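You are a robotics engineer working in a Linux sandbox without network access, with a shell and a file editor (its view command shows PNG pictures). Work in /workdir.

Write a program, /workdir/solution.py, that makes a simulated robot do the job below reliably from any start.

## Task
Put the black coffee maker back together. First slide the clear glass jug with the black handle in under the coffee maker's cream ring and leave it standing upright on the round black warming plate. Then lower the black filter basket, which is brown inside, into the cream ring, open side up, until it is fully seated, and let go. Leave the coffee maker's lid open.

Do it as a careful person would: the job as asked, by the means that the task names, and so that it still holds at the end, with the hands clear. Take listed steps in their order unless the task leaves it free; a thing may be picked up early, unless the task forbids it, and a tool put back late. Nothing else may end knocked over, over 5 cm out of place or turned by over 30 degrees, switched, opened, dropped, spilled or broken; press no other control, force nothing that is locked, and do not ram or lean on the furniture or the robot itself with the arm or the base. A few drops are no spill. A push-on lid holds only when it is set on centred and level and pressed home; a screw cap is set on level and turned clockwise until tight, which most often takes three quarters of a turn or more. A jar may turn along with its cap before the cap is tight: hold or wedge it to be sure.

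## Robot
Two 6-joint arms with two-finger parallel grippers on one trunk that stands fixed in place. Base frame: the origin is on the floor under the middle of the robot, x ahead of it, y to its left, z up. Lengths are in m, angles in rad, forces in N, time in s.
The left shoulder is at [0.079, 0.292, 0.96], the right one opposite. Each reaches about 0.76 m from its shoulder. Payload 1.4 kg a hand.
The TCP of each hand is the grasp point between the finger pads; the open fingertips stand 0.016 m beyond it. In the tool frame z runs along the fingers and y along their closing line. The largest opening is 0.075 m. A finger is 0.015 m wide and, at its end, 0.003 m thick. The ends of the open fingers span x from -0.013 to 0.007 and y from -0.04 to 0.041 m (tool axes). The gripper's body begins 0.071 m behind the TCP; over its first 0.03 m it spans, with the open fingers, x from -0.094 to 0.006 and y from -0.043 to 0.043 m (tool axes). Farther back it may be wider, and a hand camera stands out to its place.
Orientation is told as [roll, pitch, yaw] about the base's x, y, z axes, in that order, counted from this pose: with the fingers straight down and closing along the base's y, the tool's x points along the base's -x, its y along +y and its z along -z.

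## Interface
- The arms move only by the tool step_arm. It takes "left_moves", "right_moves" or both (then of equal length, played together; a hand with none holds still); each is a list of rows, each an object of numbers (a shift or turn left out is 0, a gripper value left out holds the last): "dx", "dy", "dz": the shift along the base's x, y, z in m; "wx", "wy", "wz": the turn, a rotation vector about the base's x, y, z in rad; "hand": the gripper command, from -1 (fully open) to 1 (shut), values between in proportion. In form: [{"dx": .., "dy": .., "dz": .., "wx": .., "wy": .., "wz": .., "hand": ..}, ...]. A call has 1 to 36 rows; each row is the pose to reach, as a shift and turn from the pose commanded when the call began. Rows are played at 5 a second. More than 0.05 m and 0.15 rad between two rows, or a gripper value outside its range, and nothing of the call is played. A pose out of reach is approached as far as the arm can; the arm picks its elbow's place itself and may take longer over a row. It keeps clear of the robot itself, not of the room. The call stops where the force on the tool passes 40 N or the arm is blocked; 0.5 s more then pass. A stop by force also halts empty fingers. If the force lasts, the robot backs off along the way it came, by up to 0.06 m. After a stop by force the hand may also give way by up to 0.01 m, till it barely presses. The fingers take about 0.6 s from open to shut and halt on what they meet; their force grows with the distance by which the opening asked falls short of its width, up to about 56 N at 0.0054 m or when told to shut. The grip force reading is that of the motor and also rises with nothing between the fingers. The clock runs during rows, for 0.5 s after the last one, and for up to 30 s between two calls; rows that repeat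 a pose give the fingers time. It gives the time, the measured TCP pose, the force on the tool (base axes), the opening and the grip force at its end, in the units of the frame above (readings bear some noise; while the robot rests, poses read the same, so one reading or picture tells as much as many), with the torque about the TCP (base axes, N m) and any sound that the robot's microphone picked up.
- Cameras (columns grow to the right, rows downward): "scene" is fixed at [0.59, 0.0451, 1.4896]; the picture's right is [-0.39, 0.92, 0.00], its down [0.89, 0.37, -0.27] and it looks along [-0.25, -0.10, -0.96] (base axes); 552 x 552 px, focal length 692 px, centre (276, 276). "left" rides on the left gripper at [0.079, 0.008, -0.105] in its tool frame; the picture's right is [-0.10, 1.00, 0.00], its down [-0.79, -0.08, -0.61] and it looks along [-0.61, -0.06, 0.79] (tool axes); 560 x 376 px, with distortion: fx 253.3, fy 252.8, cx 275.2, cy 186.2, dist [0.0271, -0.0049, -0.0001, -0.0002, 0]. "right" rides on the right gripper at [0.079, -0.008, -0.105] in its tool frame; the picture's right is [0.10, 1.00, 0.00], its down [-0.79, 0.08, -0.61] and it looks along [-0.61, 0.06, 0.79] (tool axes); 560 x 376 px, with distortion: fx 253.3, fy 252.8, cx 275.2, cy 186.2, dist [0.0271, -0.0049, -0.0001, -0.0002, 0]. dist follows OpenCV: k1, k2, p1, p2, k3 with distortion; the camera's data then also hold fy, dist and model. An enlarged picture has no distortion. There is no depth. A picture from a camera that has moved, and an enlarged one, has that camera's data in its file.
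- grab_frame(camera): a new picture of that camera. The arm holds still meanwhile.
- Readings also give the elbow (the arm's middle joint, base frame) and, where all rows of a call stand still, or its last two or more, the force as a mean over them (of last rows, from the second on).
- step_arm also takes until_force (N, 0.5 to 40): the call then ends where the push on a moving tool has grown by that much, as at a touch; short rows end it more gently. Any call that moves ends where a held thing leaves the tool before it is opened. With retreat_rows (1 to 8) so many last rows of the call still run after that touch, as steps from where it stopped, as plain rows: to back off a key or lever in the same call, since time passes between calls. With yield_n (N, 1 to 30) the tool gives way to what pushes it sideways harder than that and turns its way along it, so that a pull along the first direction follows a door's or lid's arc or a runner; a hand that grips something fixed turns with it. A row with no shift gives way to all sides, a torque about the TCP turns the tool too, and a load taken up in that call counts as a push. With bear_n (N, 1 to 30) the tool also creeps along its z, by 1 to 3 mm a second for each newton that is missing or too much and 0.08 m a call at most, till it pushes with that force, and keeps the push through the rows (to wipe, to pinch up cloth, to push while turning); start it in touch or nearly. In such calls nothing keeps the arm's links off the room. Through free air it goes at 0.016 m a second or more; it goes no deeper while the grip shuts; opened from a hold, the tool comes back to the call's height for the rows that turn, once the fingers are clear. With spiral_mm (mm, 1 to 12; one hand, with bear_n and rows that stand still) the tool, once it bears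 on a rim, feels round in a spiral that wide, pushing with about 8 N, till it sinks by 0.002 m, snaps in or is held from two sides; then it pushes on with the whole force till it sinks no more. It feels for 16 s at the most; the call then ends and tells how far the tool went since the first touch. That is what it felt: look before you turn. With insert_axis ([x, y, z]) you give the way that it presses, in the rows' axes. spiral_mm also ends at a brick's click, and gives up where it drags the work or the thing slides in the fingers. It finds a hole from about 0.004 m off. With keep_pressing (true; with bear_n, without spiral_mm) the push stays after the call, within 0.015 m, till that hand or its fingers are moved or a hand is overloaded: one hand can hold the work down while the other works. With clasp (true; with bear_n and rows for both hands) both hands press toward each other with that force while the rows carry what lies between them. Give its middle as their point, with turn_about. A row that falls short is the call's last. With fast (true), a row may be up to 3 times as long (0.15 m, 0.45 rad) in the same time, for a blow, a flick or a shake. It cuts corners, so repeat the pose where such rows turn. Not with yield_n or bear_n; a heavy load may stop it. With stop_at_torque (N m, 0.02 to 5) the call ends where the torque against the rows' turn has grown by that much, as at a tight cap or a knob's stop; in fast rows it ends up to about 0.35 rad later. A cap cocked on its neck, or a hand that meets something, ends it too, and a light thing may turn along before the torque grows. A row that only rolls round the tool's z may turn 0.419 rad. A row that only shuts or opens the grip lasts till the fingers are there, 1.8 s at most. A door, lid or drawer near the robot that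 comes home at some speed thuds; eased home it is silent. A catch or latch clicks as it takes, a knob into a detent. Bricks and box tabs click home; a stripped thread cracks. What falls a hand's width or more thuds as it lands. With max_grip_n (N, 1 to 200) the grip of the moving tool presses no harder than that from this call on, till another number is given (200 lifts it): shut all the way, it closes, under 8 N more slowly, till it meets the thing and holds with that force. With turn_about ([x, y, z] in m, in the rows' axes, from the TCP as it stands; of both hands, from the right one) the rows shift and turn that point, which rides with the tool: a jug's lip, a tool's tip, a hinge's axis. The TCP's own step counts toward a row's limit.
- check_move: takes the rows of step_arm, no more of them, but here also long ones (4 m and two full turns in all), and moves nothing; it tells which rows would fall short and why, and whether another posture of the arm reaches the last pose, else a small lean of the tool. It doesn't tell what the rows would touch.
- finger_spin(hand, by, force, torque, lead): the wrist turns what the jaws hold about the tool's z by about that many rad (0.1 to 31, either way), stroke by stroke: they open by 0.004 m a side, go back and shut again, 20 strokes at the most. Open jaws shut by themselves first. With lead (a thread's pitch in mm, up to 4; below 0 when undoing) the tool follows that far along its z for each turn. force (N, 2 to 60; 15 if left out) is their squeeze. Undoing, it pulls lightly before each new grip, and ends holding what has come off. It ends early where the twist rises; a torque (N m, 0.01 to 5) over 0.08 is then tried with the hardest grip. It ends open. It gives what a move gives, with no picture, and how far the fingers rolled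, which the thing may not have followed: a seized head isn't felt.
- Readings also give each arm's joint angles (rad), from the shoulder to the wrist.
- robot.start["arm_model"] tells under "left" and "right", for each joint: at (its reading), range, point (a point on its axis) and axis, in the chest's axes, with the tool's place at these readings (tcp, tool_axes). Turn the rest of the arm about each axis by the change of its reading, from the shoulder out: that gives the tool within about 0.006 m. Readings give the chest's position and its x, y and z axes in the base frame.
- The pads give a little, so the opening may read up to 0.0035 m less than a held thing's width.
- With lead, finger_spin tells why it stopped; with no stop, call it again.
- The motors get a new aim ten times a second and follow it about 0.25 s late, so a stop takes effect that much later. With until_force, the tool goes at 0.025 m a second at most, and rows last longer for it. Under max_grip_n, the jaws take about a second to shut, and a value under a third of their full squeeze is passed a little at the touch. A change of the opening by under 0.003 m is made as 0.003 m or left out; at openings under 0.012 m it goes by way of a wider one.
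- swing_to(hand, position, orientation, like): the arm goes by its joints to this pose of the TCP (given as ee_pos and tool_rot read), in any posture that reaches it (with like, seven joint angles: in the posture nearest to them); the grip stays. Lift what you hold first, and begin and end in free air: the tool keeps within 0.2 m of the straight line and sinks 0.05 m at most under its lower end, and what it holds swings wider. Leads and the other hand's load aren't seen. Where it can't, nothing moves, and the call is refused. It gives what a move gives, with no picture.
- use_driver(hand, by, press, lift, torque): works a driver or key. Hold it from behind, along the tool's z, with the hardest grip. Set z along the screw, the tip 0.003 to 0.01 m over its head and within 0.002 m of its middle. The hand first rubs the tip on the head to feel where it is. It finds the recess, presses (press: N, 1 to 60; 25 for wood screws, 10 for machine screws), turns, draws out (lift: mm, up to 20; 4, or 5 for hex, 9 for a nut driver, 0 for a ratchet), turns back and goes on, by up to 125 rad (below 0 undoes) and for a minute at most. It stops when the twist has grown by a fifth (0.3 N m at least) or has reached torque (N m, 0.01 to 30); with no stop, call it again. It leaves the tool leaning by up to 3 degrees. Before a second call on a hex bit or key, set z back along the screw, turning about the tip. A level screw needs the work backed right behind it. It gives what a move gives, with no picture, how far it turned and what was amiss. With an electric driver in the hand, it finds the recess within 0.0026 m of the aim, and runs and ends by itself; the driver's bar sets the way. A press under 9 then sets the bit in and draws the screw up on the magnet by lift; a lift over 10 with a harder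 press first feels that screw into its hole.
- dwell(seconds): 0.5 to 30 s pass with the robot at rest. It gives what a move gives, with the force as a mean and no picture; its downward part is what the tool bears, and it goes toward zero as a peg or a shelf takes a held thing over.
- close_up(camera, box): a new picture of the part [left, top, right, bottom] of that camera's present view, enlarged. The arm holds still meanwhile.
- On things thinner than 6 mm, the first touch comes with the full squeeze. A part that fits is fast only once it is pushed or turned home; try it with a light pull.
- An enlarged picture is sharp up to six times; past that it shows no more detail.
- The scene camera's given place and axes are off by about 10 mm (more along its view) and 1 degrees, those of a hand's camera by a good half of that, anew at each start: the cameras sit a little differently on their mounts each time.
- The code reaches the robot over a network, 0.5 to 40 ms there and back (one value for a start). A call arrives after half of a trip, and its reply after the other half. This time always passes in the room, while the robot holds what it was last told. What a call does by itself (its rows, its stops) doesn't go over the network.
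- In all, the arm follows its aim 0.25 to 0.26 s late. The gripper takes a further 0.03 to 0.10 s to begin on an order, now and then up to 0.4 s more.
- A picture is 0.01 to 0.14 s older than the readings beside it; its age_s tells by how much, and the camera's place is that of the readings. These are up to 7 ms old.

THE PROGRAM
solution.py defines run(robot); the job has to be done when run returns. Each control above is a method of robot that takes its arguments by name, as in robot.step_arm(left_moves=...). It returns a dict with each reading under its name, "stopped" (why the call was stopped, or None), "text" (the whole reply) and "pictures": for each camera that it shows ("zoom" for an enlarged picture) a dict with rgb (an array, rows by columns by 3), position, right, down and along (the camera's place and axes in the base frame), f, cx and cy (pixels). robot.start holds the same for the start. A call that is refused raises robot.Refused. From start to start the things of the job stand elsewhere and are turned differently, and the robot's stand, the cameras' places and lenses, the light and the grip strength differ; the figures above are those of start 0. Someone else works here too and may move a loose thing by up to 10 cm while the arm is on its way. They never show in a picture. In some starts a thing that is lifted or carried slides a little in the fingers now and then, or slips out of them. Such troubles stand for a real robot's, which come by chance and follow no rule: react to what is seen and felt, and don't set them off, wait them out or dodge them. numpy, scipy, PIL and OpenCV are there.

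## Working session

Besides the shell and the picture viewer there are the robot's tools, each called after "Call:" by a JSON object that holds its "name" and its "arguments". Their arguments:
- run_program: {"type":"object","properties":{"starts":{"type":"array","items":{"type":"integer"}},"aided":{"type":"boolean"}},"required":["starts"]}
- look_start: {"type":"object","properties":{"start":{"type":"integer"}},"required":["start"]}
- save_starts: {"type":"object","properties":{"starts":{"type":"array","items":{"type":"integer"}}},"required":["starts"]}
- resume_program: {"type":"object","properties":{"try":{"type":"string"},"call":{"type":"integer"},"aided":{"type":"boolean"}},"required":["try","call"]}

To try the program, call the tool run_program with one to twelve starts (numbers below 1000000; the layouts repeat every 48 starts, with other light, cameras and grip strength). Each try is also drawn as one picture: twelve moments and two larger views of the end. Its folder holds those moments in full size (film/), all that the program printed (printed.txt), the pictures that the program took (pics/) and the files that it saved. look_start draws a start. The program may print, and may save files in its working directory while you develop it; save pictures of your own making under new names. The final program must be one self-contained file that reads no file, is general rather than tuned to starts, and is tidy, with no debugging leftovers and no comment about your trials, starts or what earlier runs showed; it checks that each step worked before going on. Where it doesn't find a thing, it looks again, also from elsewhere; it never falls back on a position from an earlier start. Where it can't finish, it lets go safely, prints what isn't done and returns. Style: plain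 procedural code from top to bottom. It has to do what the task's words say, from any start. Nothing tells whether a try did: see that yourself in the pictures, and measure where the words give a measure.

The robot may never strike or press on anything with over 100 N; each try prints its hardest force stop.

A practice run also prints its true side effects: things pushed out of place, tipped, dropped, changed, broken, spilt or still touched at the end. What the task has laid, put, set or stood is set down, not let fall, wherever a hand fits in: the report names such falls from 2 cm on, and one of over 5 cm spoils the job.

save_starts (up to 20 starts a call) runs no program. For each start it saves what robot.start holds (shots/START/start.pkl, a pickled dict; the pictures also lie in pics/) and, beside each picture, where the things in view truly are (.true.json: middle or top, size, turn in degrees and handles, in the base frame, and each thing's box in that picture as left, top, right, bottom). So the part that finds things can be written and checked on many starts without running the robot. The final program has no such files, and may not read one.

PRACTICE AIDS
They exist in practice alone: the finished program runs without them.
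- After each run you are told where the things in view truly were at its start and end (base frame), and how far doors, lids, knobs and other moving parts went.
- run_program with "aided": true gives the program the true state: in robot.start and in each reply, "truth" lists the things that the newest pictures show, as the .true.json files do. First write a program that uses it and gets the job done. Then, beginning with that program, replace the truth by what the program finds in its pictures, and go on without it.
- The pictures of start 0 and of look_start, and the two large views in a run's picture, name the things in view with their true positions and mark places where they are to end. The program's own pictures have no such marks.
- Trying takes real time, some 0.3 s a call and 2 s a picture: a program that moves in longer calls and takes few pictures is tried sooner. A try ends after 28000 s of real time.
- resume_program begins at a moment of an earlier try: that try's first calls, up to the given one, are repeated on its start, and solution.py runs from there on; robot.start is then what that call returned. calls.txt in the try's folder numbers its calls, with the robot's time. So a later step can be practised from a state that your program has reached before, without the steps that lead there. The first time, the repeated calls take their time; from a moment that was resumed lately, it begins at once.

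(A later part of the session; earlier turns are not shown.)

```bash
cd /workdir && cat src/p5_move.py
```

```text
# ---------------------------------------------------------------- moving and looking

FRICTION = np.array([0.003, 0.009, 0.0055, 0.0055, 0.0045, 0.004])      # how far each joint trails its command
STIFFNESS = np.array([80, 80, 80, 10, 10, 10])      # N m per rad
WEIGHT = {"jug": 3.4, "basket": 1.0}


class Setback(Exception):
    """A step did not go as planned; the job goes on from what is seen next."""


def finger_order(width):
    return 1 - 2 * width / OPEN


def apart(a, b):
    """Distance and angle between two poses."""
    return np.linalg.norm(a[:3, 3] - b[:3, 3]), np.linalg.norm(rotvec(a[:3, :3].T @ b[:3, :3]))


def step(s, hand, rows, **options):
    """One call of step_arm, after which the readings and the doubt about the arm's play are renewed."""
    before = readings(s, hand)
    reply = s.robot.step_arm(**{hand + "_moves": rows}, **options)
    s.read.update(reply)
    k, kept = SLOT[hand + " play"], np.exp(-np.linalg.norm(readings(s, hand) - before) / 0.8)
    s.x[k] *= kept
    s.cov[k, :] *= kept
    s.cov[:, k] *= kept
    loosen(s, hand + " play", PLAY * np.sqrt(1 - kept ** 2))
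    if reply["stopped"]:
        s.friction[hand] = np.zeros(6)
        raise Setback(reply["stopped"])


def command(s, hand, q, weight):
    """The tool pose to ask for so that the joints come to rest at q under the weight of the held thing."""
    arm, name = s.arm[hand], held(s, hand)
    moved = links(arm, q)
    centre = put(moved[-1] @ arm.tool @ (inv(grip(s, name)) if name else np.eye(4)), 0.06 * Z[None])[0]
    levers = [np.cross(centre - put(T, p[None])[0], -Z) @ T[:3, :3] @ axis
              for T, p, axis in zip(moved, arm.point, arm.axis)]
    return tool_pose(arm, q - weight * np.array(levers) / STIFFNESS)


def glide(s, hand, poses, pace=0.012, width=None, weight=None):
    """Move the tool through true poses, at most `pace` metres a row, making up for friction and sag.
    On the way the fingers go to `width`, and the hand takes up or hands over a load till it bears `weight`."""
    arm = s.arm[hand]
    way = np.r_[[readings(s, hand)], joints(s, hand, np.array(poses))].clip(*arm.range.T)
    tools = tool_pose(arm, way)
    spans = np.array([apart(a, b) for a, b in zip(tools, tools[1:])]) / (pace, min(3.5 * pace, 0.08))
    passed = np.r_[0, np.cumsum(spans.max(1) + 1e-6)]
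    weight = s.weight[hand] if weight is None else weight
    t = np.linspace(0, 1, int(1.3 * passed[-1] + abs(weight - s.weight[hand])) + 2)[1:]
    path = np.stack([np.interp(passed[-1] * (t - 0.04 * np.sin(2 * np.pi * t)), passed, q) for q in way.T], 1)
    for part in np.array_split(path, 1 + len(path) // 34):
        last, lead, rows = readings(s, hand), s.friction[hand], []
        origin = command(s, hand, last + lead, s.weight[hand])
        for q in [*part, part[-1]]:
            last, lead = q, np.clip(lead + 4 * (q - last), -FRICTION, FRICTION)
            s.weight[hand] += np.clip(weight - s.weight[hand], -1, 1)
            T = command(s, hand, q + lead, s.weight[hand])
            shift = np.r_[T[:3, 3] - origin[:3, 3], rotvec(T[:3, :3] @ origin[:3, :3].T)]
            rows.append(dict(zip(("dx", "dy", "dz", "wx", "wy", "wz"), shift.tolist())))
        if width is not None:
            rows[0]["hand"] = finger_order(width)
        step(s, hand, rows)
        s.friction[hand] = np.clip(last + lead - readings(s, hand), -FRICTION, FRICTION)
        short, askew = apart(tool_pose(arm, last), tool_pose(arm, readings(s, hand)))
        if DEBUG: moved(s, hand, last, len(rows))
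        if held(s, hand):
            check_hold(s, hand, held(s, hand))
        if short > 0.04 or askew > 0.2:
            s.caution = min(s.caution + 0.01, 0.03)
            raise Setback(f"the {hand} arm fell {short:.3f} m short")


def settle(s, hand, T, within=0.002, tries=4):
    """Bring the tool to a pose close by, correcting until the readings say that it is there."""
    for _ in range(tries):
        short, askew = apart(pose(s, hand), T)
        if short < within and askew < 6 * within:
            break
        glide(s, hand, [T])


def fingers(s, hand, width, force=200):
    step(s, hand, [{"hand": finger_order(width)}] * 4, max_grip_n=force)


def look(s, hand):
    return digest(s, hand, s.robot.grab_frame(camera=hand)["pictures"][hand])


def go_to_lookout(s, hand, poses):
    """Take an empty hand to one of the best of these poses, or else back beside its shoulder."""
    side = 1 if hand == "left" else -1
    for T in [*poses[:1], *poses[4:30:12], frame((0.28, 0.33 * side, 0.86), pointing(-0.4 * side, 70 * DEG))]:
        way = empty_route(s, hand, T, OPEN, other_arm(s, hand))
        if way is not None:
            glide(s, hand, way[1:], 0.03, OPEN)
            return


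def look_around(s, hand, target, attempt):
    """Look at a point from high up; each attempt does so from another side."""
    if not held(s, hand):
        inward = 1 if hand == "right" else -1
        azimuths = inward * (np.array([-15, 0, 15]) + (30, 65, 0, 45)[attempt % 4]) * DEG
        poses = lookouts(s, hand, target, other_arm(s, hand), azimuths)
        go_to_lookout(s, hand, poses[poses[:, 2, 3] > 0.72])
    return look(s, hand)


def survey(s):
    """Look with both hands until the machine, the tables, the basket and the jug are seen. Returns what is not."""
    unseen = set(LOOSE)
    for attempt in range(4):
        for hand, name in (("right", "table"), ("left", "machine")):
            name = next((n for n in (name, "machine", "ring") if n in s.base), None)
            ahead = np.array([0.5, 0.12 if hand == "left" else -0.12, 0.48])
            target = (pose(s, name)[:3, 3] + ahead) / 2 if name else ahead
            shares = look_around(s, hand, target + 0.07 * Z, attempt)
            unseen -= {n for n in LOOSE if (shares[n] or 0) > (0.55 if in_place(s, n) else 0.62)}
        missing = [name for name in ("machine", "table", "stand") if name not in s.base] + sorted(unseen)
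        if not missing and min(s.turn_seen.values()) > 6:
            break
    return missing


# ---------------------------------------------------------------- the steps of the job

def in_place(s, name):
    if not {name, "machine"} <= set(obstacles(s)):
        return False
    T = inv(pose(s, "machine")) @ pose(s, name)
    allowed = 0.015 if name == "jug" and in_place(s, "basket") else 0.008
    return np.hypot(*T[:2, 3]) < allowed and abs(T[2, 3] - SEAT[name]) < 0.004 and tilt_of(T) < 4 * DEG


def stand_by(s, hand, target, tools, balls):
    """Bring the idle hand to where it sees a thing at the target pose and is out of the other hand's way."""
    keep_off = np.concatenate([occupied(s, OTHER[hand], T, balls) for T in tools])
    go_to_lookout(s, hand, lookouts(s, hand, target[:3, 3] + 0.06 * Z, keep_off))


def look_for_change(s, hand, name, needed=True):
    """Look, and raise a setback unless the loose things still stand where they were and the named one is seen."""
    were = {n: pose(s, n) for n in obstacles(s) if n in LOOSE}
    share = look(s, hand)[name]
    for n, was in were.items():
        shift, angle = apart(was, pose(s, n))
        if shift > 0.018 or angle > 15 * DEG:
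            raise Setback(f"the {n} is not where it was")
    if (share or 0) < 0.55 and (needed or share is not None):
        raise Setback(f"the {name} is not seen where it was")


def check_hold(s, hand, name):
    if not 0.0015 < opening(s, hand) < 0.022:
        raise Setback(f"the {name} is not in the fingers")


def look_at_load(s, hand, name, both=True):
    shares = [look(s, h)[name] or 0 for h in ((OTHER[hand], hand) if both else (hand,))]
    if max(shares) < 0.55:
        raise Setback(f"the {name} is not seen in the fingers")


def approach(s, hand, name, before, other):
    """The empty hand's way to a pose that is given in a thing's frame."""
    way = empty_route(s, hand, pose(s, name) @ before, GAPE, other)
    if way is None:
        raise Setback(f"no clear way to the {name}")
    return way


def take(s, hand, name, number):
    """Grasp a thing and lift it a little."""
    grasp = GRASPS[name][0][number]
    before = frame(GRASPS[name][1][number]) @ grasp
    way = approach(s, hand, name, before, other_arm(s, hand))
    far = np.nonzero(np.linalg.norm(way[:, :3, 3] - way[-1, :3, 3], axis=1) > 0.06)[0]
    if len(far) > 1:
        glide(s, hand, way[1:far[-1] + 1], 0.03, GAPE)
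        look_for_change(s, hand, name, False)
        way = approach(s, hand, name, before, other_arm(s, hand))
    glide(s, hand, way[1:], 0.02, GAPE)
    look_for_change(s, hand, name)
    settle(s, hand, pose(s, name) @ before, 0.004)
    s.trail[hand] = [pose(s, hand)]
    glide(s, hand, [pose(s, name) @ grasp])
    look_for_change(s, hand, name)
    settle(s, hand, pose(s, name) @ grasp)
    fingers(s, hand, 0.0)
    check_hold(s, hand, name)
    goal = lifted(s, name)
    assume(s, name, inv(pose(s, hand)) @ pose(s, name), np.repeat([0.003, 3 * DEG], 3), hand)
    s.trail[hand], s.grasp_number = [], number
    glide(s, hand, [goal @ grip(s, name)], 0.008, weight=WEIGHT[name])
    look_at_load(s, hand, name)
    if not has_slid(s, name):
        settle(s, hand, goal @ grip(s, name), 0.006, 2)


def has_slid(s, name):
    """Whether the fingers have come so far towards the rim, or round the handle, that the hold is poor."""
    meant, now = GRASPS[name][0][s.grasp_number], grip(s, name)
    return now[2, 3] - meant[2, 3] > 0.012 or np.linalg.norm(now[2, :3] - meant[2, :3]) > 20 * DEG


def bring(s, hand, name, way, needed=True):
    """Take the held thing along a way of the tool, in stretches, with a look at it after each."""
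    stretch = np.cumsum(np.linalg.norm(np.diff(way[:, :3, 3], axis=0), axis=1))
    stretch = (stretch / (stretch[-1] + 1e-6) * np.ceil(stretch[-1] / 0.13)).astype(int)
    held_as = grip(s, name)
    for k in np.unique(stretch):
        if k > stretch[0]:
            share = look(s, hand)[name] or 0
            shift, angle = apart(held_as, grip(s, name))
            if shift > 0.012 or angle > 8 * DEG or (needed and share < 0.5):
                raise Setback(f"the {name} has slid in the fingers")
        glide(s, hand, way[1:][stretch == k], 0.02)


def let_go(s, hand, name, T, away):
    """Set the held thing down at T, open the fingers and draw them away."""
    settle(s, hand, raised(T, 0.005) @ grip(s, name), 0.002, 3)
    glide(s, hand, [raised(T, -0.001) @ grip(s, name)], 0.004)
    glide(s, hand, [raised(T, -0.001) @ grip(s, name)], weight=0.0)
    here = pose(s, name)
    fingers(s, hand, GAPE)
    assume(s, name, upright((*here[:2, 3], T[2, 3]), yaw_of(here)), resting(0.004, 4 * DEG))
    if name == "basket" and in_machine(s, name):
        loosen(s, name, np.repeat([0.003, 4 * DEG], 3))
    out = frame(T[:3, :3] @ away) @ pose(s, hand)
    s.trail[hand] = [out]
    glide(s, hand, [out])
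    settle(s, hand, out, 0.006, 1)
    s.trail[hand] = []
    look(s, hand)
    look(s, OTHER[hand])


def deliver(s, hand, name, spot):
    """Carry the held thing to a spot on the table or, without one, into the machine, and leave it there."""
    found = delivery(s, hand, name, grip(s, name), pose(s, name), spot, other_arm(s, hand))
    if found is None:
        raise Setback(f"no clear way for the {name}")
    anchor = "machine" if spot is None else "table"
    steps = inv(pose(s, anchor)) @ found[0]
    bring(s, hand, name, found[1])
    if spot is None:
        tools = [pose(s, hand), *(found[0] @ grip(s, name))]
        stand_by(s, OTHER[hand], found[0][-1], tools, loaded_balls(name, grip(s, name)))
    for k, T in enumerate(steps[:-1]):
        if k:
            s.trail[hand].append(pose(s, hand))
            glide(s, hand, [pose(s, anchor) @ T @ grip(s, name)])
        look_at_load(s, hand, name, k in (0, len(steps) - 2))
        tools = pose(s, anchor) @ steps[k:] @ grip(s, name)
        if margins(s, hand, tools, obstacles(s, name), hand_balls(GAPE)).min() < -0.002:
            raise Setback(f"the {name} cannot be set down as it is held now")
        settle(s, hand, tools[0], 0.003)
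    let_go(s, hand, name, pose(s, anchor) @ steps[-1], LEAVE[name] if spot is None else GRASPS[name][1][s.grasp_number])


def put_aside(s, name):
    """Stand a held thing on the table nearby, even if it cannot be seen."""
    hand = s.parent[name]
    go_to_lookout(s, OTHER[hand], [])
    found = resting_place(s, name)
    if found is None:
        raise Setback(f"there is no room to set the {name} down")
    spot, tools, grasp = found
    held_as = grip(s, name)
    way = loaded_route(s, hand, name, held_as, pose(s, name), tools[0] @ inv(held_as), other_arm(s, hand))
    if way is None:
        raise Setback(f"no clear way to set the {name} down")
    bring(s, hand, name, way, False)
    if apart(held_as, grasp)[1] > 3 * DEG:
        glide(s, hand, [raised(tools[1], -0.005)], 0.006, weight=WEIGHT[name] / 2)
        fingers(s, hand, 0.0, 15)
        glide(s, hand, raised(tools[2:], -0.003), 0.008)
        fingers(s, hand, 0.0)
        assume(s, name, inv(grasp), np.repeat([0.002, 2 * DEG], 3), hand)
        slacken(s, name, 2.5)
    look(s, hand)
    let_go(s, hand, name, spot, GRASPS[name][1][s.grasp_number])


def next_carry(s, name):
    """The thing to carry now and the plan for it. The basket is moved aside first, if the jug would have to be
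    lifted over it; and at every other turn while the jug has no way in at all."""
    own = plan(s, name)
    if name == "basket" or s.parent[name] or any(in_machine(s, n) for n in LOOSE):
        return name, own
    s.making_room = own[0] > DEAD_END and not s.making_room
    if s.making_room or (s.asides < 3 and overlap(s, pose(s, "jug")) > 0.025):
        aside, machine = plan(s, "basket"), pose(s, "machine")
        if s.making_room or (aside[0] < DEAD_END and gap(aside[3], machine) > gap(pose(s, "basket"), machine) + 0.03):
            s.asides += 1
            return "basket", aside
    return name, own


def carry(s, name):
    """Carry a thing one stage further: to a better spot on the table, or into the machine."""
    name, (cost, hand, number, spot) = next_carry(s, name)
    if DEBUG: planned(s, name, cost, hand, number, spot)
    if not np.isfinite(cost):
        if s.parent[name]:
            return put_aside(s, name)
        raise Setback(f"there is no way to carry the {name}")
    s.tried[name, hand][number] += 0.6
    if s.parent[name]:
        grasp, start, way_there = grip(s, name), pose(s, name), []
    else:
        grasp, start = GRASPS[name][0][number], lifted(s, name)
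        way_there = approach(s, hand, name, frame(GRASPS[name][1][number]) @ grasp, None)[::3]
    found = delivery(s, hand, name, grasp, start, spot, None)
    if found is None:
        raise Setback(f"no clear way for the {name}")
    steps, way = found
    stand_by(s, OTHER[hand], start, [*way_there, *way[::3], *(steps @ grasp)], loaded_balls(name, grasp))
    if not s.parent[name]:
        look_for_change(s, OTHER[hand], name, False)
        take(s, hand, name, number)
    if has_slid(s, name) and not in_machine(s, name):
        return put_aside(s, name)
    return deliver(s, hand, name, spot)


def back_off(s):
    """After a setback, take the hands out of close quarters the way they came, and open the empty ones."""
    for hand in HANDS:
        name, trail = held(s, hand), s.trail[hand]
        s.trail[hand] = []
        if name and opening(s, hand) < 0.0015:
            here = pose(s, name)
            away = LEAVE[name] if in_machine(s, name) else 0.05 * Z
            level = HEIGHT["machine"] + SEAT[name] if in_machine(s, name) else HEIGHT[name]
            assume(s, name, upright((*here[:2, 3], level), yaw_of(here)), resting(0.01, 10 * DEG))
            trail, s.weight[hand] = [frame(here[:3, :3] @ away) @ pose(s, hand)], 0.0
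        if not held(s, hand) and opening(s, hand) < GAPE - 0.005:
            fingers(s, hand, GAPE)
        if trail:
            glide(s, hand, trail[::-1])


def run(robot):
    s = new_state(robot)
    if DEBUG: begin(s)
    for hand in HANDS:
        digest(s, hand, robot.start["pictures"][hand])
    missing, searches = [], 0
    for attempts_left in range(26, 0, -1):
        try:
            back_off(s)
            missing = survey(s)
            searches = searches + 1 if missing else 0
            to_do = [name for name in ("jug", "basket") if not in_place(s, name)]
            in_hand = [name for name in LOOSE if s.parent.get(name)]
            give_up = searches > 2 or attempts_left < 5
            if in_hand and (give_up or missing):
                put_aside(s, in_hand[0])
            elif give_up or not to_do:
                break
            elif not missing:
                carry(s, (in_hand + to_do)[0])
        except (Setback, robot.Refused) as why:
            print("Setback:", why)
            if DEBUG: log("Setback:", why)
    if missing:
        print("Not seen:", ", ".join(missing))
    to_do = [name for name in ("jug", "basket") if not in_place(s, name)]
    print("Not done, as not in the coffee maker: " + ", ".join(to_do) if to_do else "Done.")
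```

```bash
cd /workdir && cat src/p4_plan.py
```

```text
# ---------------------------------------------------------------- reach and clearance

def distance(name, points):
    """From points in a thing's frame to its solids."""
    x0, x1, y, z0, z1, r = np.array(SOLIDS[name], "f").T
    points = points.astype("f")[..., None]
    dx = abs(points[..., 0, :] - (x0 + x1) / 2) - (x1 - x0) / 2 + r
    dy = abs(points[..., 1, :]) - y + r
    dz = abs(points[..., 2, :] - (z0 + z1) / 2) - (z1 - z0) / 2
    flat = np.sqrt(dx.clip(0) ** 2 + dy.clip(0) ** 2) + np.maximum(dx, dy).clip(None, 0) - r
    return (np.sqrt(flat.clip(0) ** 2 + dz.clip(0) ** 2) + np.maximum(flat, dz).clip(None, 0)).min(-1)


def obstacles(s, *without):
    return {name: pose(s, name) for name in things(s) if name not in without and not s.parent[name]}


def clearances(around, centres, radii):
    """From sets of balls to the fixed things and to the loose ones, which are to be given a wider berth."""
    least = np.ones(centres.shape[:-2] + (2,))
    for name, T in around.items():
        k = int(name in LOOSE)
        least[..., k] = np.minimum(least[..., k], (distance(name, put(inv(T), centres)) - radii).min(-1))
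    return least * (1, 0.7)


def off_line(points, end):
    """Distance from the line that joins the origin and this end."""
    part = (points * end).sum(-1) / ((end * end).sum(-1) + 1e-12)
    return np.linalg.norm(points - part.clip(0, 1)[..., None] * end, axis=-1)


def leeway(around, centres, radii):
    """How far balls are inside the space taken to be free: near the shoulders, and from there to the tables."""
    flat = centres[..., :2]
    inside = [0.4 - np.linalg.norm(flat - (0.08, y), axis=-1) for y in (-0.29, 0.29)]
    inside += [0.25 - off_line(flat, T[:2, 3]) for name, T in around.items() if name in ("table", "machine", "ring")]
    return (np.max(inside, 0) - radii).min(-1)


def arm_balls(arm, moved):
    elbow, cuff, motor, wrist = (put(moved[i], p[None]) for i, p in
                                 ((1, arm.point[2]), (2, arm.point[3]), (3, arm.point[4]), (3, arm.wrist)))
    forearm = elbow + np.array([[0.2], [0.4], [0.6], [0.8]]) * (cuff - elbow)
    return np.concatenate([forearm, cuff, wrist, cuff + motor - wrist], -2), np.array([0.03] * 4 + [0.043, 0.044, 0.049])


def hand_balls(width):
    return np.r_[finger_balls(width), BALLS["palm"]]


def moved_balls(T, balls):
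    return np.c_[put(T, balls[:, :3]), balls[:, 3]]


def loaded_balls(name, grasp):
    return np.r_[hand_balls(0.015), moved_balls(inv(grasp), BALLS[name])]


def occupied(s, hand, T, balls):
    """Balls that cover an arm with its tool at T, and the given ones that ride on the tool."""
    arm = s.arm[hand]
    return np.r_[np.c_[arm_balls(arm, links(arm, joints_for(arm, T)))], moved_balls(T, balls)]


def joints(s, hand, T):
    """The joint readings at which the tool truly is at T."""
    arm = s.arm[hand]
    q = joints_for(arm, nudged(T, -tool_error(hand, s.x))) - s.x[SLOT[hand]]
    return arm.at + (q - arm.at) / (1 + s.x[SLOT[hand + " slope"]])


def margins(s, hand, T, around, balls, other=None):
    """For a stack of tool poses, what is left (in metres or the like) to the joints' ends, to the robot's
    body, to the fixed things, to the loose ones and to the unknown room.
    other: balls of the other arm to stay away from."""
    arm = s.arm[hand]
    q = np.array([joints_for(arm, T), joints(s, hand, T)])
    left = np.ones((len(T), 5))
    left[:, 0] = np.min([0.16 * (q - arm.range[:, 0]).min(2), 0.16 * (arm.range[:, 1] - q).min(2),
                         0.07 * (q[..., 2] - 0.45), 0.16 * (2.65 - q[..., 2])], (0, 1))
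    k = left[:, 0] > 0
    limbs, sizes = arm_balls(arm, links(arm, q[:, k]))
    centres, radii = np.concatenate([*limbs, put(T[k], balls[:, :3])], 1), np.r_[sizes, sizes, balls[:, 3]]
    left[k, 1] = 2 * ((distance("body", centres) - radii).min(1) - 0.045)
    left[k, 2:4] = clearances(around, centres, radii)
    left[k, 4] = 0.02 + leeway(around, centres, radii)
    if other is not None:
        for ball, radius in zip(centres.swapaxes(0, 1), radii):
            left[k, 1] = np.minimum(left[k, 1], (cdist(ball, other[:, :3]) - other[:, 3]).min(1) - radius - 0.04)
    left[:, 1] -= s.caution
    return left


def penalty(left):
    return ((0.03 - left).clip(0) / 0.02) ** 2


def strain(left):
    """The cost of having these margins; infinite where one is too small."""
    return np.where(left.min(-1) > 0.005, penalty(left).sum(-1), np.inf)


def hazards(s, poses):
    """For a carried thing's poses along a way: how far it strays from the table and the shortest way off that,
    and how much higher it is than at both ends. Values up to 1 are fair."""
    points = poses[..., :3, 3] - pose(s, "table")[:3, 3]
    flat, ends = points[..., :2], points.reshape(-1, 3)[[0, -1]]
    stray = np.min([np.linalg.norm(flat, axis=-1) - 0.1, *(off_line(flat, end[:2]) - 0.03 for end in ends)], 0)
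    return np.stack([stray / 0.025, (points[..., 2] - ends[:, 2].max() - 0.015) / 0.04], -1).clip(0)


def route(s, hand, start, goal, balls, around, other, grasp=None):
    """Tool poses of a clear way from start to goal, or None; a thing held by the grasp is kept upright.
    The straight way is bent by sine waves in x, y, z and yaw, improved step by step from several first guesses."""
    arm, t = s.arm[hand], np.linspace(0, 1, 29)[:, None]
    way = tool_pose(arm, (1 - t) * joints_for(arm, start) + t * joints_for(arm, goal))
    way[:, :3, 3] = (1 - t) * start[:3, 3] + t * goal[:3, 3]
    if grasp is not None:
        up = way[:, :3, :3] @ grasp[2, :3]
        way[:, :3, :3] = turn(np.cross(up, unit((1 - t) * up[0] + t * up[-1]))) @ way[:, :3, :3]
    waves = np.sin(np.pi * t * np.arange(1, 7))
    wanted = (0.03, 0.03, 0.04 if grasp is None else 0.03, 0.03, 0.03)
    stiffness = np.repeat(300 * np.arange(1, 7) ** 2, 4)
    probes = 0.003 * np.r_[np.zeros((1, 4)), np.eye(4)][:, None, None]
    plain = np.array([(0, 0, 0, 0), (0, 0, 0.12, 0), (-0.08, 0, 0, 0)])
    for first in (plain, s.random.normal((0, 0, 0.08, 0), 0.08, (8, 4))):
        sizes = np.zeros((len(first), 6, 4))
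        sizes[:, 0] = first
        for stride in np.geomspace(0.05, 0.001, 18):
            bend = waves @ sizes + probes
            ways = frame(way[:, :3, 3] + bend[..., :3], turn(Z, 4 * bend[..., 3]) @ way[:, :3, :3])
            left = margins(s, hand, ways.reshape(-1, 4, 4), around, balls, other).reshape(*bend.shape[:3], 5)
            lack = 1.5 * (1 - left / wanted).clip(0) + 200 * (0.014 - left).clip(0)
            if grasp is not None:
                lack = np.concatenate([lack, hazards(s, ways @ inv(grasp))], -1)
            gain = np.einsum("tk,dntm->nkdtm", waves, (lack[1:] - lack[0]) / 0.003).reshape(len(first), 24, -1)
            lack, flat = lack[0].reshape(len(first), -1, 1), sizes.reshape(len(first), -1, 1)
            cost = (lack ** 2).sum((1, 2)) + flat[..., 0] ** 2 @ stiffness
            change = np.linalg.solve(gain @ gain.swapaxes(1, 2) + np.diag(stiffness),
                                     gain @ lack + stiffness[:, None] * flat).reshape(sizes.shape)
            sizes -= change * stride / np.maximum(stride, np.linalg.norm(change, axis=(1, 2), keepdims=True))
        clear = (left[0] > np.minimum(left[0, 0, 0] - 0.002 + 0.04 * t, (left[0, 0, -1] - 0.002).clip(0, 0.008))).all((1, 2))
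        if clear.any():
            return ways[0, clear][cost[clear].argmin()]
    if DEBUG: no_route(s, hand, ways[0, cost.argmin()], left[0, cost.argmin()], other, grasp)
    return None


def other_arm(s, hand):
    other = OTHER[hand]
    name = held(s, other)
    return occupied(s, other, pose(s, other), loaded_balls(name, grip(s, name)) if name else hand_balls(OPEN))


def empty_route(s, hand, goal, width, other):
    return route(s, hand, pose(s, hand), goal, hand_balls(width), obstacles(s), other)


def loaded_route(s, hand, name, grasp, start, goal, other):
    """The tool's way for carrying a thing, held by this grasp, from one of its poses to another."""
    return route(s, hand, start @ grasp, goal @ grasp, loaded_balls(name, grasp), obstacles(s, name), other, grasp)


def lookouts(s, hand, target, keep_off, azimuths=np.arange(-90, 91, 15) * DEG):
    """Tool poses from which the hand's camera has a good view of the target, best first."""
    azimuth, pitch, far = grid(azimuths, np.arange(40, 91, 10) * DEG, np.arange(0.26, 0.63, 0.04))
    R = pointing(azimuth, pitch)
    mount = s.base[hand + " camera"]
    sight = R @ mount[:3, :3] @ unit(np.array([0, -0.33, 1]))
    T = frame(target - far[:, None] * sight - R @ mount[:3, 3], R)
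    left = margins(s, hand, T, obstacles(s), hand_balls(OPEN), keep_off) - (0, 0, 0.03, 0.02, 0)
    along = ((target - keep_off[:, :3]) @ sight.T).clip(0.05, far)
    aside = np.linalg.norm(target - along[..., None] * sight - keep_off[:, None, :3], axis=-1) - keep_off[:, 3:]
    cost = strain(left) + 10 * far + 30 * (0.08 - aside.min(0)).clip(0) + 2 * abs(pitch - 65 * DEG)
    return T[np.argsort(cost)[:np.isfinite(cost).sum()]]


# ---------------------------------------------------------------- choosing grasps and places

def wall_grasps(azimuths, pitches, radius, height, lean):
    """Pinches of a round wall from above; the hand slants along the wall."""
    return [(frame(radius * heading(a) + height * Z, turn(heading(a - np.pi / 2), lean) @ pointing(a + side, p * DEG)), p)
            for a in np.array(azimuths) * DEG for side in (-np.pi / 2, np.pi / 2) for p in pitches]


def make_grasps():
    """Rows of the tool's pose in the thing's frame, the shift from there that frees the fingers, and a cost."""
    jug = [(frame((0.092, 0, 0.085), pointing(np.pi, p * DEG)), away, 0.0)
           for p in (20, 25, 30) for away in (0.06 * Z, 0.04 * X + 0.015 * Z)]
    jug += [(frame((0.091, 0, z), pointing(np.pi, p * DEG)), 0.055 * Z, 0.0)
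            for p, z in ((40, 0.09), (52, 0.095), (64, 0.099))]
    jug += [(T, 0.055 * Z, 1.4 if p < 55 else 1.0)
            for T, p in wall_grasps((60, 90, 120, 150, 210, 240, 270, 300), (48, 62, 76), 0.052, 0.122, 12 * DEG)]
    basket = [(T, 0.055 * Z, 0.4 if p < 55 else 0.0)
              for T, p in wall_grasps(range(60, 301, 30), (48, 62, 76), 0.05, 0.083, 0.0)]
    basket += [(T, -0.055 * T[:3, 2], 3.0 if p < 40 else 2.0)       # to reach into a basket that lies on its side
               for T, p in wall_grasps(range(60, 301, 30), (34, 48), 0.05, 0.083, 0.0)]
    return {name: [np.array(column) for column in zip(*rows)] for name, rows in (("jug", jug), ("basket", basket))}


GRASPS = make_grasps()
OPEN = 0.075
GAPE = 0.044        # opening of the fingers on their way to a grasp and from it
LIFT = 0.02         # how high a thing is lifted off the table
HOVER = 0.011       # how high the jug's foot is over the plate while it slides in
DEAD_END = 20       # cost of a spot from which a thing cannot be carried into the machine
LEAVE = {"jug": 0.04 * X, "basket": 0.05 * Z}       # the hand's way out after letting go in the machine


def in_machine(s, name):
    """Whether the jug is at least partly under the ring, or the basket in it."""
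    return gap(pose(s, name), pose(s, "machine")) < {"jug": 0.12, "basket": 0.05}[name]


def lifted(s, name):
    """A standing thing's pose after it has been lifted."""
    if name == "jug" and in_machine(s, name):
        return upright((*pose(s, name)[:2, 3], HEIGHT["machine"] + HOVER), yaw_of(pose(s, name)))
    return raised(pose(s, name), LIFT)


def tool_costs(s, hand, name, tools):
    """Cost of passing through sets of tool poses (..., steps, 4, 4), the thing itself left aside."""
    flat = tools.reshape(-1, *tools.shape[-3:])
    cost, around = np.zeros(len(flat)), obstacles(s, name)
    for step in range(flat.shape[1]):
        k = np.isfinite(cost)
        cost[k] += strain(margins(s, hand, flat[k, step], around, hand_balls(GAPE))) / flat.shape[1]
    return cost.reshape(tools.shape[:-3])


def load_costs(s, name, poses, *without):
    balls = BALLS[name]
    return strain(clearances(obstacles(s, name, *without), put(poses, balls[:, :3]), balls[:, 3]))


def grasp_costs(s, hand, name, spots, above, grasps, away):
    """Cost of taking a thing from each spot to the pose above it, or the other way, with each grasp."""
    ways = np.broadcast_arrays(spots[:, None], spots[:, None] @ frame(away), above[:, None])
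    return tool_costs(s, hand, name, np.stack(ways, 2) @ grasps[:, None])


def table_spots(s, name):
    """Poses in which a thing could stand on the table, and the cost of each."""
    rings = [(0, 1), (0.045, 6), (0.09, 12)] + [(0.118, 20)] * (name == "basket")
    places = np.concatenate([r * heading(np.arange(n) * 2 * np.pi / n) for r, n in rings])
    k, yaw = grid(np.arange(len(places)), np.arange(0, 360, 15) * DEG)
    spots = upright(pose(s, "table")[:3, 3] + places[k], yaw)
    cost = load_costs(s, name, spots, "table", "stand") + 3 * gap(spots, pose(s, name)) + 40 * (places[k] ** 2).sum(1)
    return spots[np.isfinite(cost)], cost[np.isfinite(cost)]


def home_costs(s, hand, name, grasps):
    """The ways of a thing into the machine (its poses, step by step) and the cost of each with each grasp."""
    machine, now = pose(s, "machine"), pose(s, name)
    if name == "jug":
        side, yaw, way_in = grid((-1, 1), np.arange(30, 81, 5) * DEG, np.arange(-45, 46, 15) * DEG)
        yaw = side * yaw
        steps = np.stack([r * heading(way_in) + HOVER * Z for r in (0.16, 0.105, 0.05, 0)] + [0 * heading(yaw)], 1)
    else:
        yaw = np.arange(-110, 111, 10) * DEG
        steps = np.multiply.outer(SEAT[name] + np.array([0.078, 0.025, 0]), Z)[None]
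    ways = machine @ upright(steps, yaw[:, None])
    cost = 0.3 * abs(yaw) + 4 * (gap(ways[:, 0], now) - gap(ways[:, 0], now).min())
    if in_machine(s, name):
        ways, cost = ways[:, -2:], 3 * abs(wrap(yaw_of(ways[:, 0]) - yaw_of(now)))
    else:
        cost += load_costs(s, name, ways[:, :-1], "machine", "stand").mean(1) + load_costs(s, name, ways[:, 0])
    passed = np.concatenate([ways, ways[:, -1:] @ frame(LEAVE[name])], 1)
    return ways, tool_costs(s, hand, name, passed[:, None] @ grasps[:, None]) + cost[:, None]


def overlap(s, spots):
    """How far the basket reaches into the lane that leads from each of these spots straight to the machine."""
    end = put(pose(s, "machine"), 0.07 * X[None])[0, :2]
    return (0.16 - off_line(pose(s, "basket")[:2, 3] - end, spots[..., :2, 3] - end)).clip(0)


def plan(s, name):
    """The next carry of a thing: (cost, hand, grasp number, spot). Spot None means into the machine; otherwise
    it is stood elsewhere on the table: where it can be taken better or, as the basket, is out of the jug's way."""
    grasps, away, liking = (column.copy() for column in GRASPS[name])
    take = {h: s.tried[name, h].copy() for h in HANDS}
    holder, early = s.parent[name], name == "basket" and not in_machine(s, "jug")
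    for h in HANDS:
        if holder:
            grasps[s.grasp_number] = grip(s, name)
            take[h] += np.where((np.arange(len(grasps)) == s.grasp_number) & (h == holder), 0, np.inf)
        else:
            take[h] += liking + grasp_costs(s, h, name, pose(s, name)[None], lifted(s, name)[None], grasps, away)[0]
    home = {h: home_costs(s, h, name, grasps)[1].min(0) for h in HANDS}
    extra = np.inf if early else 100 * overlap(s, pose(s, name)) if name == "jug" else 0
    options = [((take[h] + home[h]).min() + extra, h, (take[h] + home[h]).argmin(), None) for h in HANDS]
    spots, stand = table_spots(s, name)
    if early:
        far = gap(spots, pose(s, "machine"))
        stand += 40 * (far.max(initial=0) - far) + 100 * (0.03 - gap(spots, pose(s, name))).clip(0)
    elif name == "jug":
        stand += 100 * overlap(s, spots)
    if len(spots) and min(option[0] for option in options) > 3.5:
        there = {h: np.full((len(spots), len(grasps)), np.inf) for h in HANDS}
        for h in HANDS:
            k = np.isfinite(np.minimum(take[h], home[h]))
            there[h][:, k] = grasp_costs(s, h, name, spots, raised(spots, LIFT), grasps[k], away[k])
        onward = np.min([(there[h] + liking + home[h]).min(1) for h in HANDS], 0)
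        for h in HANDS:
            total = take[h] + there[h] + (2.5 + stand + np.minimum(onward, DEAD_END))[:, None]
            spot, number = np.unravel_index(total.argmin(), total.shape)
            options.append((total.min(), h, number, spots[spot]))
    return min(options, key=lambda option: option[0])


def delivery(s, hand, name, grasp, start, spot, other):
    """The last steps of a thing to a spot or into the machine and the tool's way to the first of them, or None."""
    if spot is None:
        ways, cost = home_costs(s, hand, name, grasp[None])
        ways = ways[np.argsort(cost[:, 0])[:min(3, np.isfinite(cost).sum())]]
    else:
        ways = [np.array([raised(spot, LIFT), spot])]
    for steps in ways:
        if spot is None and in_machine(s, name):
            return steps, np.array([start, steps[0]]) @ grasp
        way = loaded_route(s, hand, name, grasp, start, raised(steps[0], 0.004), other)
        if way is not None:
            return steps, way
    return None


def resting_place(s, name):
    """The nearest spot on the table for a held thing, the tool's poses for standing it there and the last of them
    in the thing's frame; or None. If it hangs so askew that the hand cannot right it, the lowest point of its foot
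    is set down first, and it is let swing upright about that."""
    hand, now, held_as = s.parent[name], pose(s, name), grip(s, name)
    meant, away = (column[s.grasp_number] for column in GRASPS[name][:2])
    foot = FOOT[name] * heading(np.arange(0, 360, 15) * DEG)
    spots, cost = table_spots(s, name)
    cost += 20 * gap(spots, now) + 2 * abs(wrap(yaw_of(spots) - yaw_of(now))) + s.random.uniform(0, 1, len(spots))
    best, least = None, np.inf
    for swing in (0, angle_about(held_as[:3, 1], held_as[:3, 2], meant[:3, 2])):
        grasps = swung(held_as, np.linspace(0, swing, 5))
        leaning = frame(R=(grasps[-1] @ inv(grasps))[:, :3, :3])
        lowest = foot[put(leaning[0], foot)[:, 2].argmin()]
        leaning = frame(lowest) @ leaning @ frame(-lowest)
        tools = np.array([raised(leaning[0], LIFT) @ held_as, *(leaning @ grasps), frame(away) @ grasps[-1]])
        total = cost + bool(swing) + 3 * tool_costs(s, hand, name, spots[:, None] @ tools)
        total += 3 * load_costs(s, name, spots @ raised(leaning[0], LIFT))
        if total.min(initial=np.inf) < least:
            best, least = (spots[total.argmin()], spots[total.argmin()] @ tools[:-1], grasps[-1]), total.min()
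    return best
```

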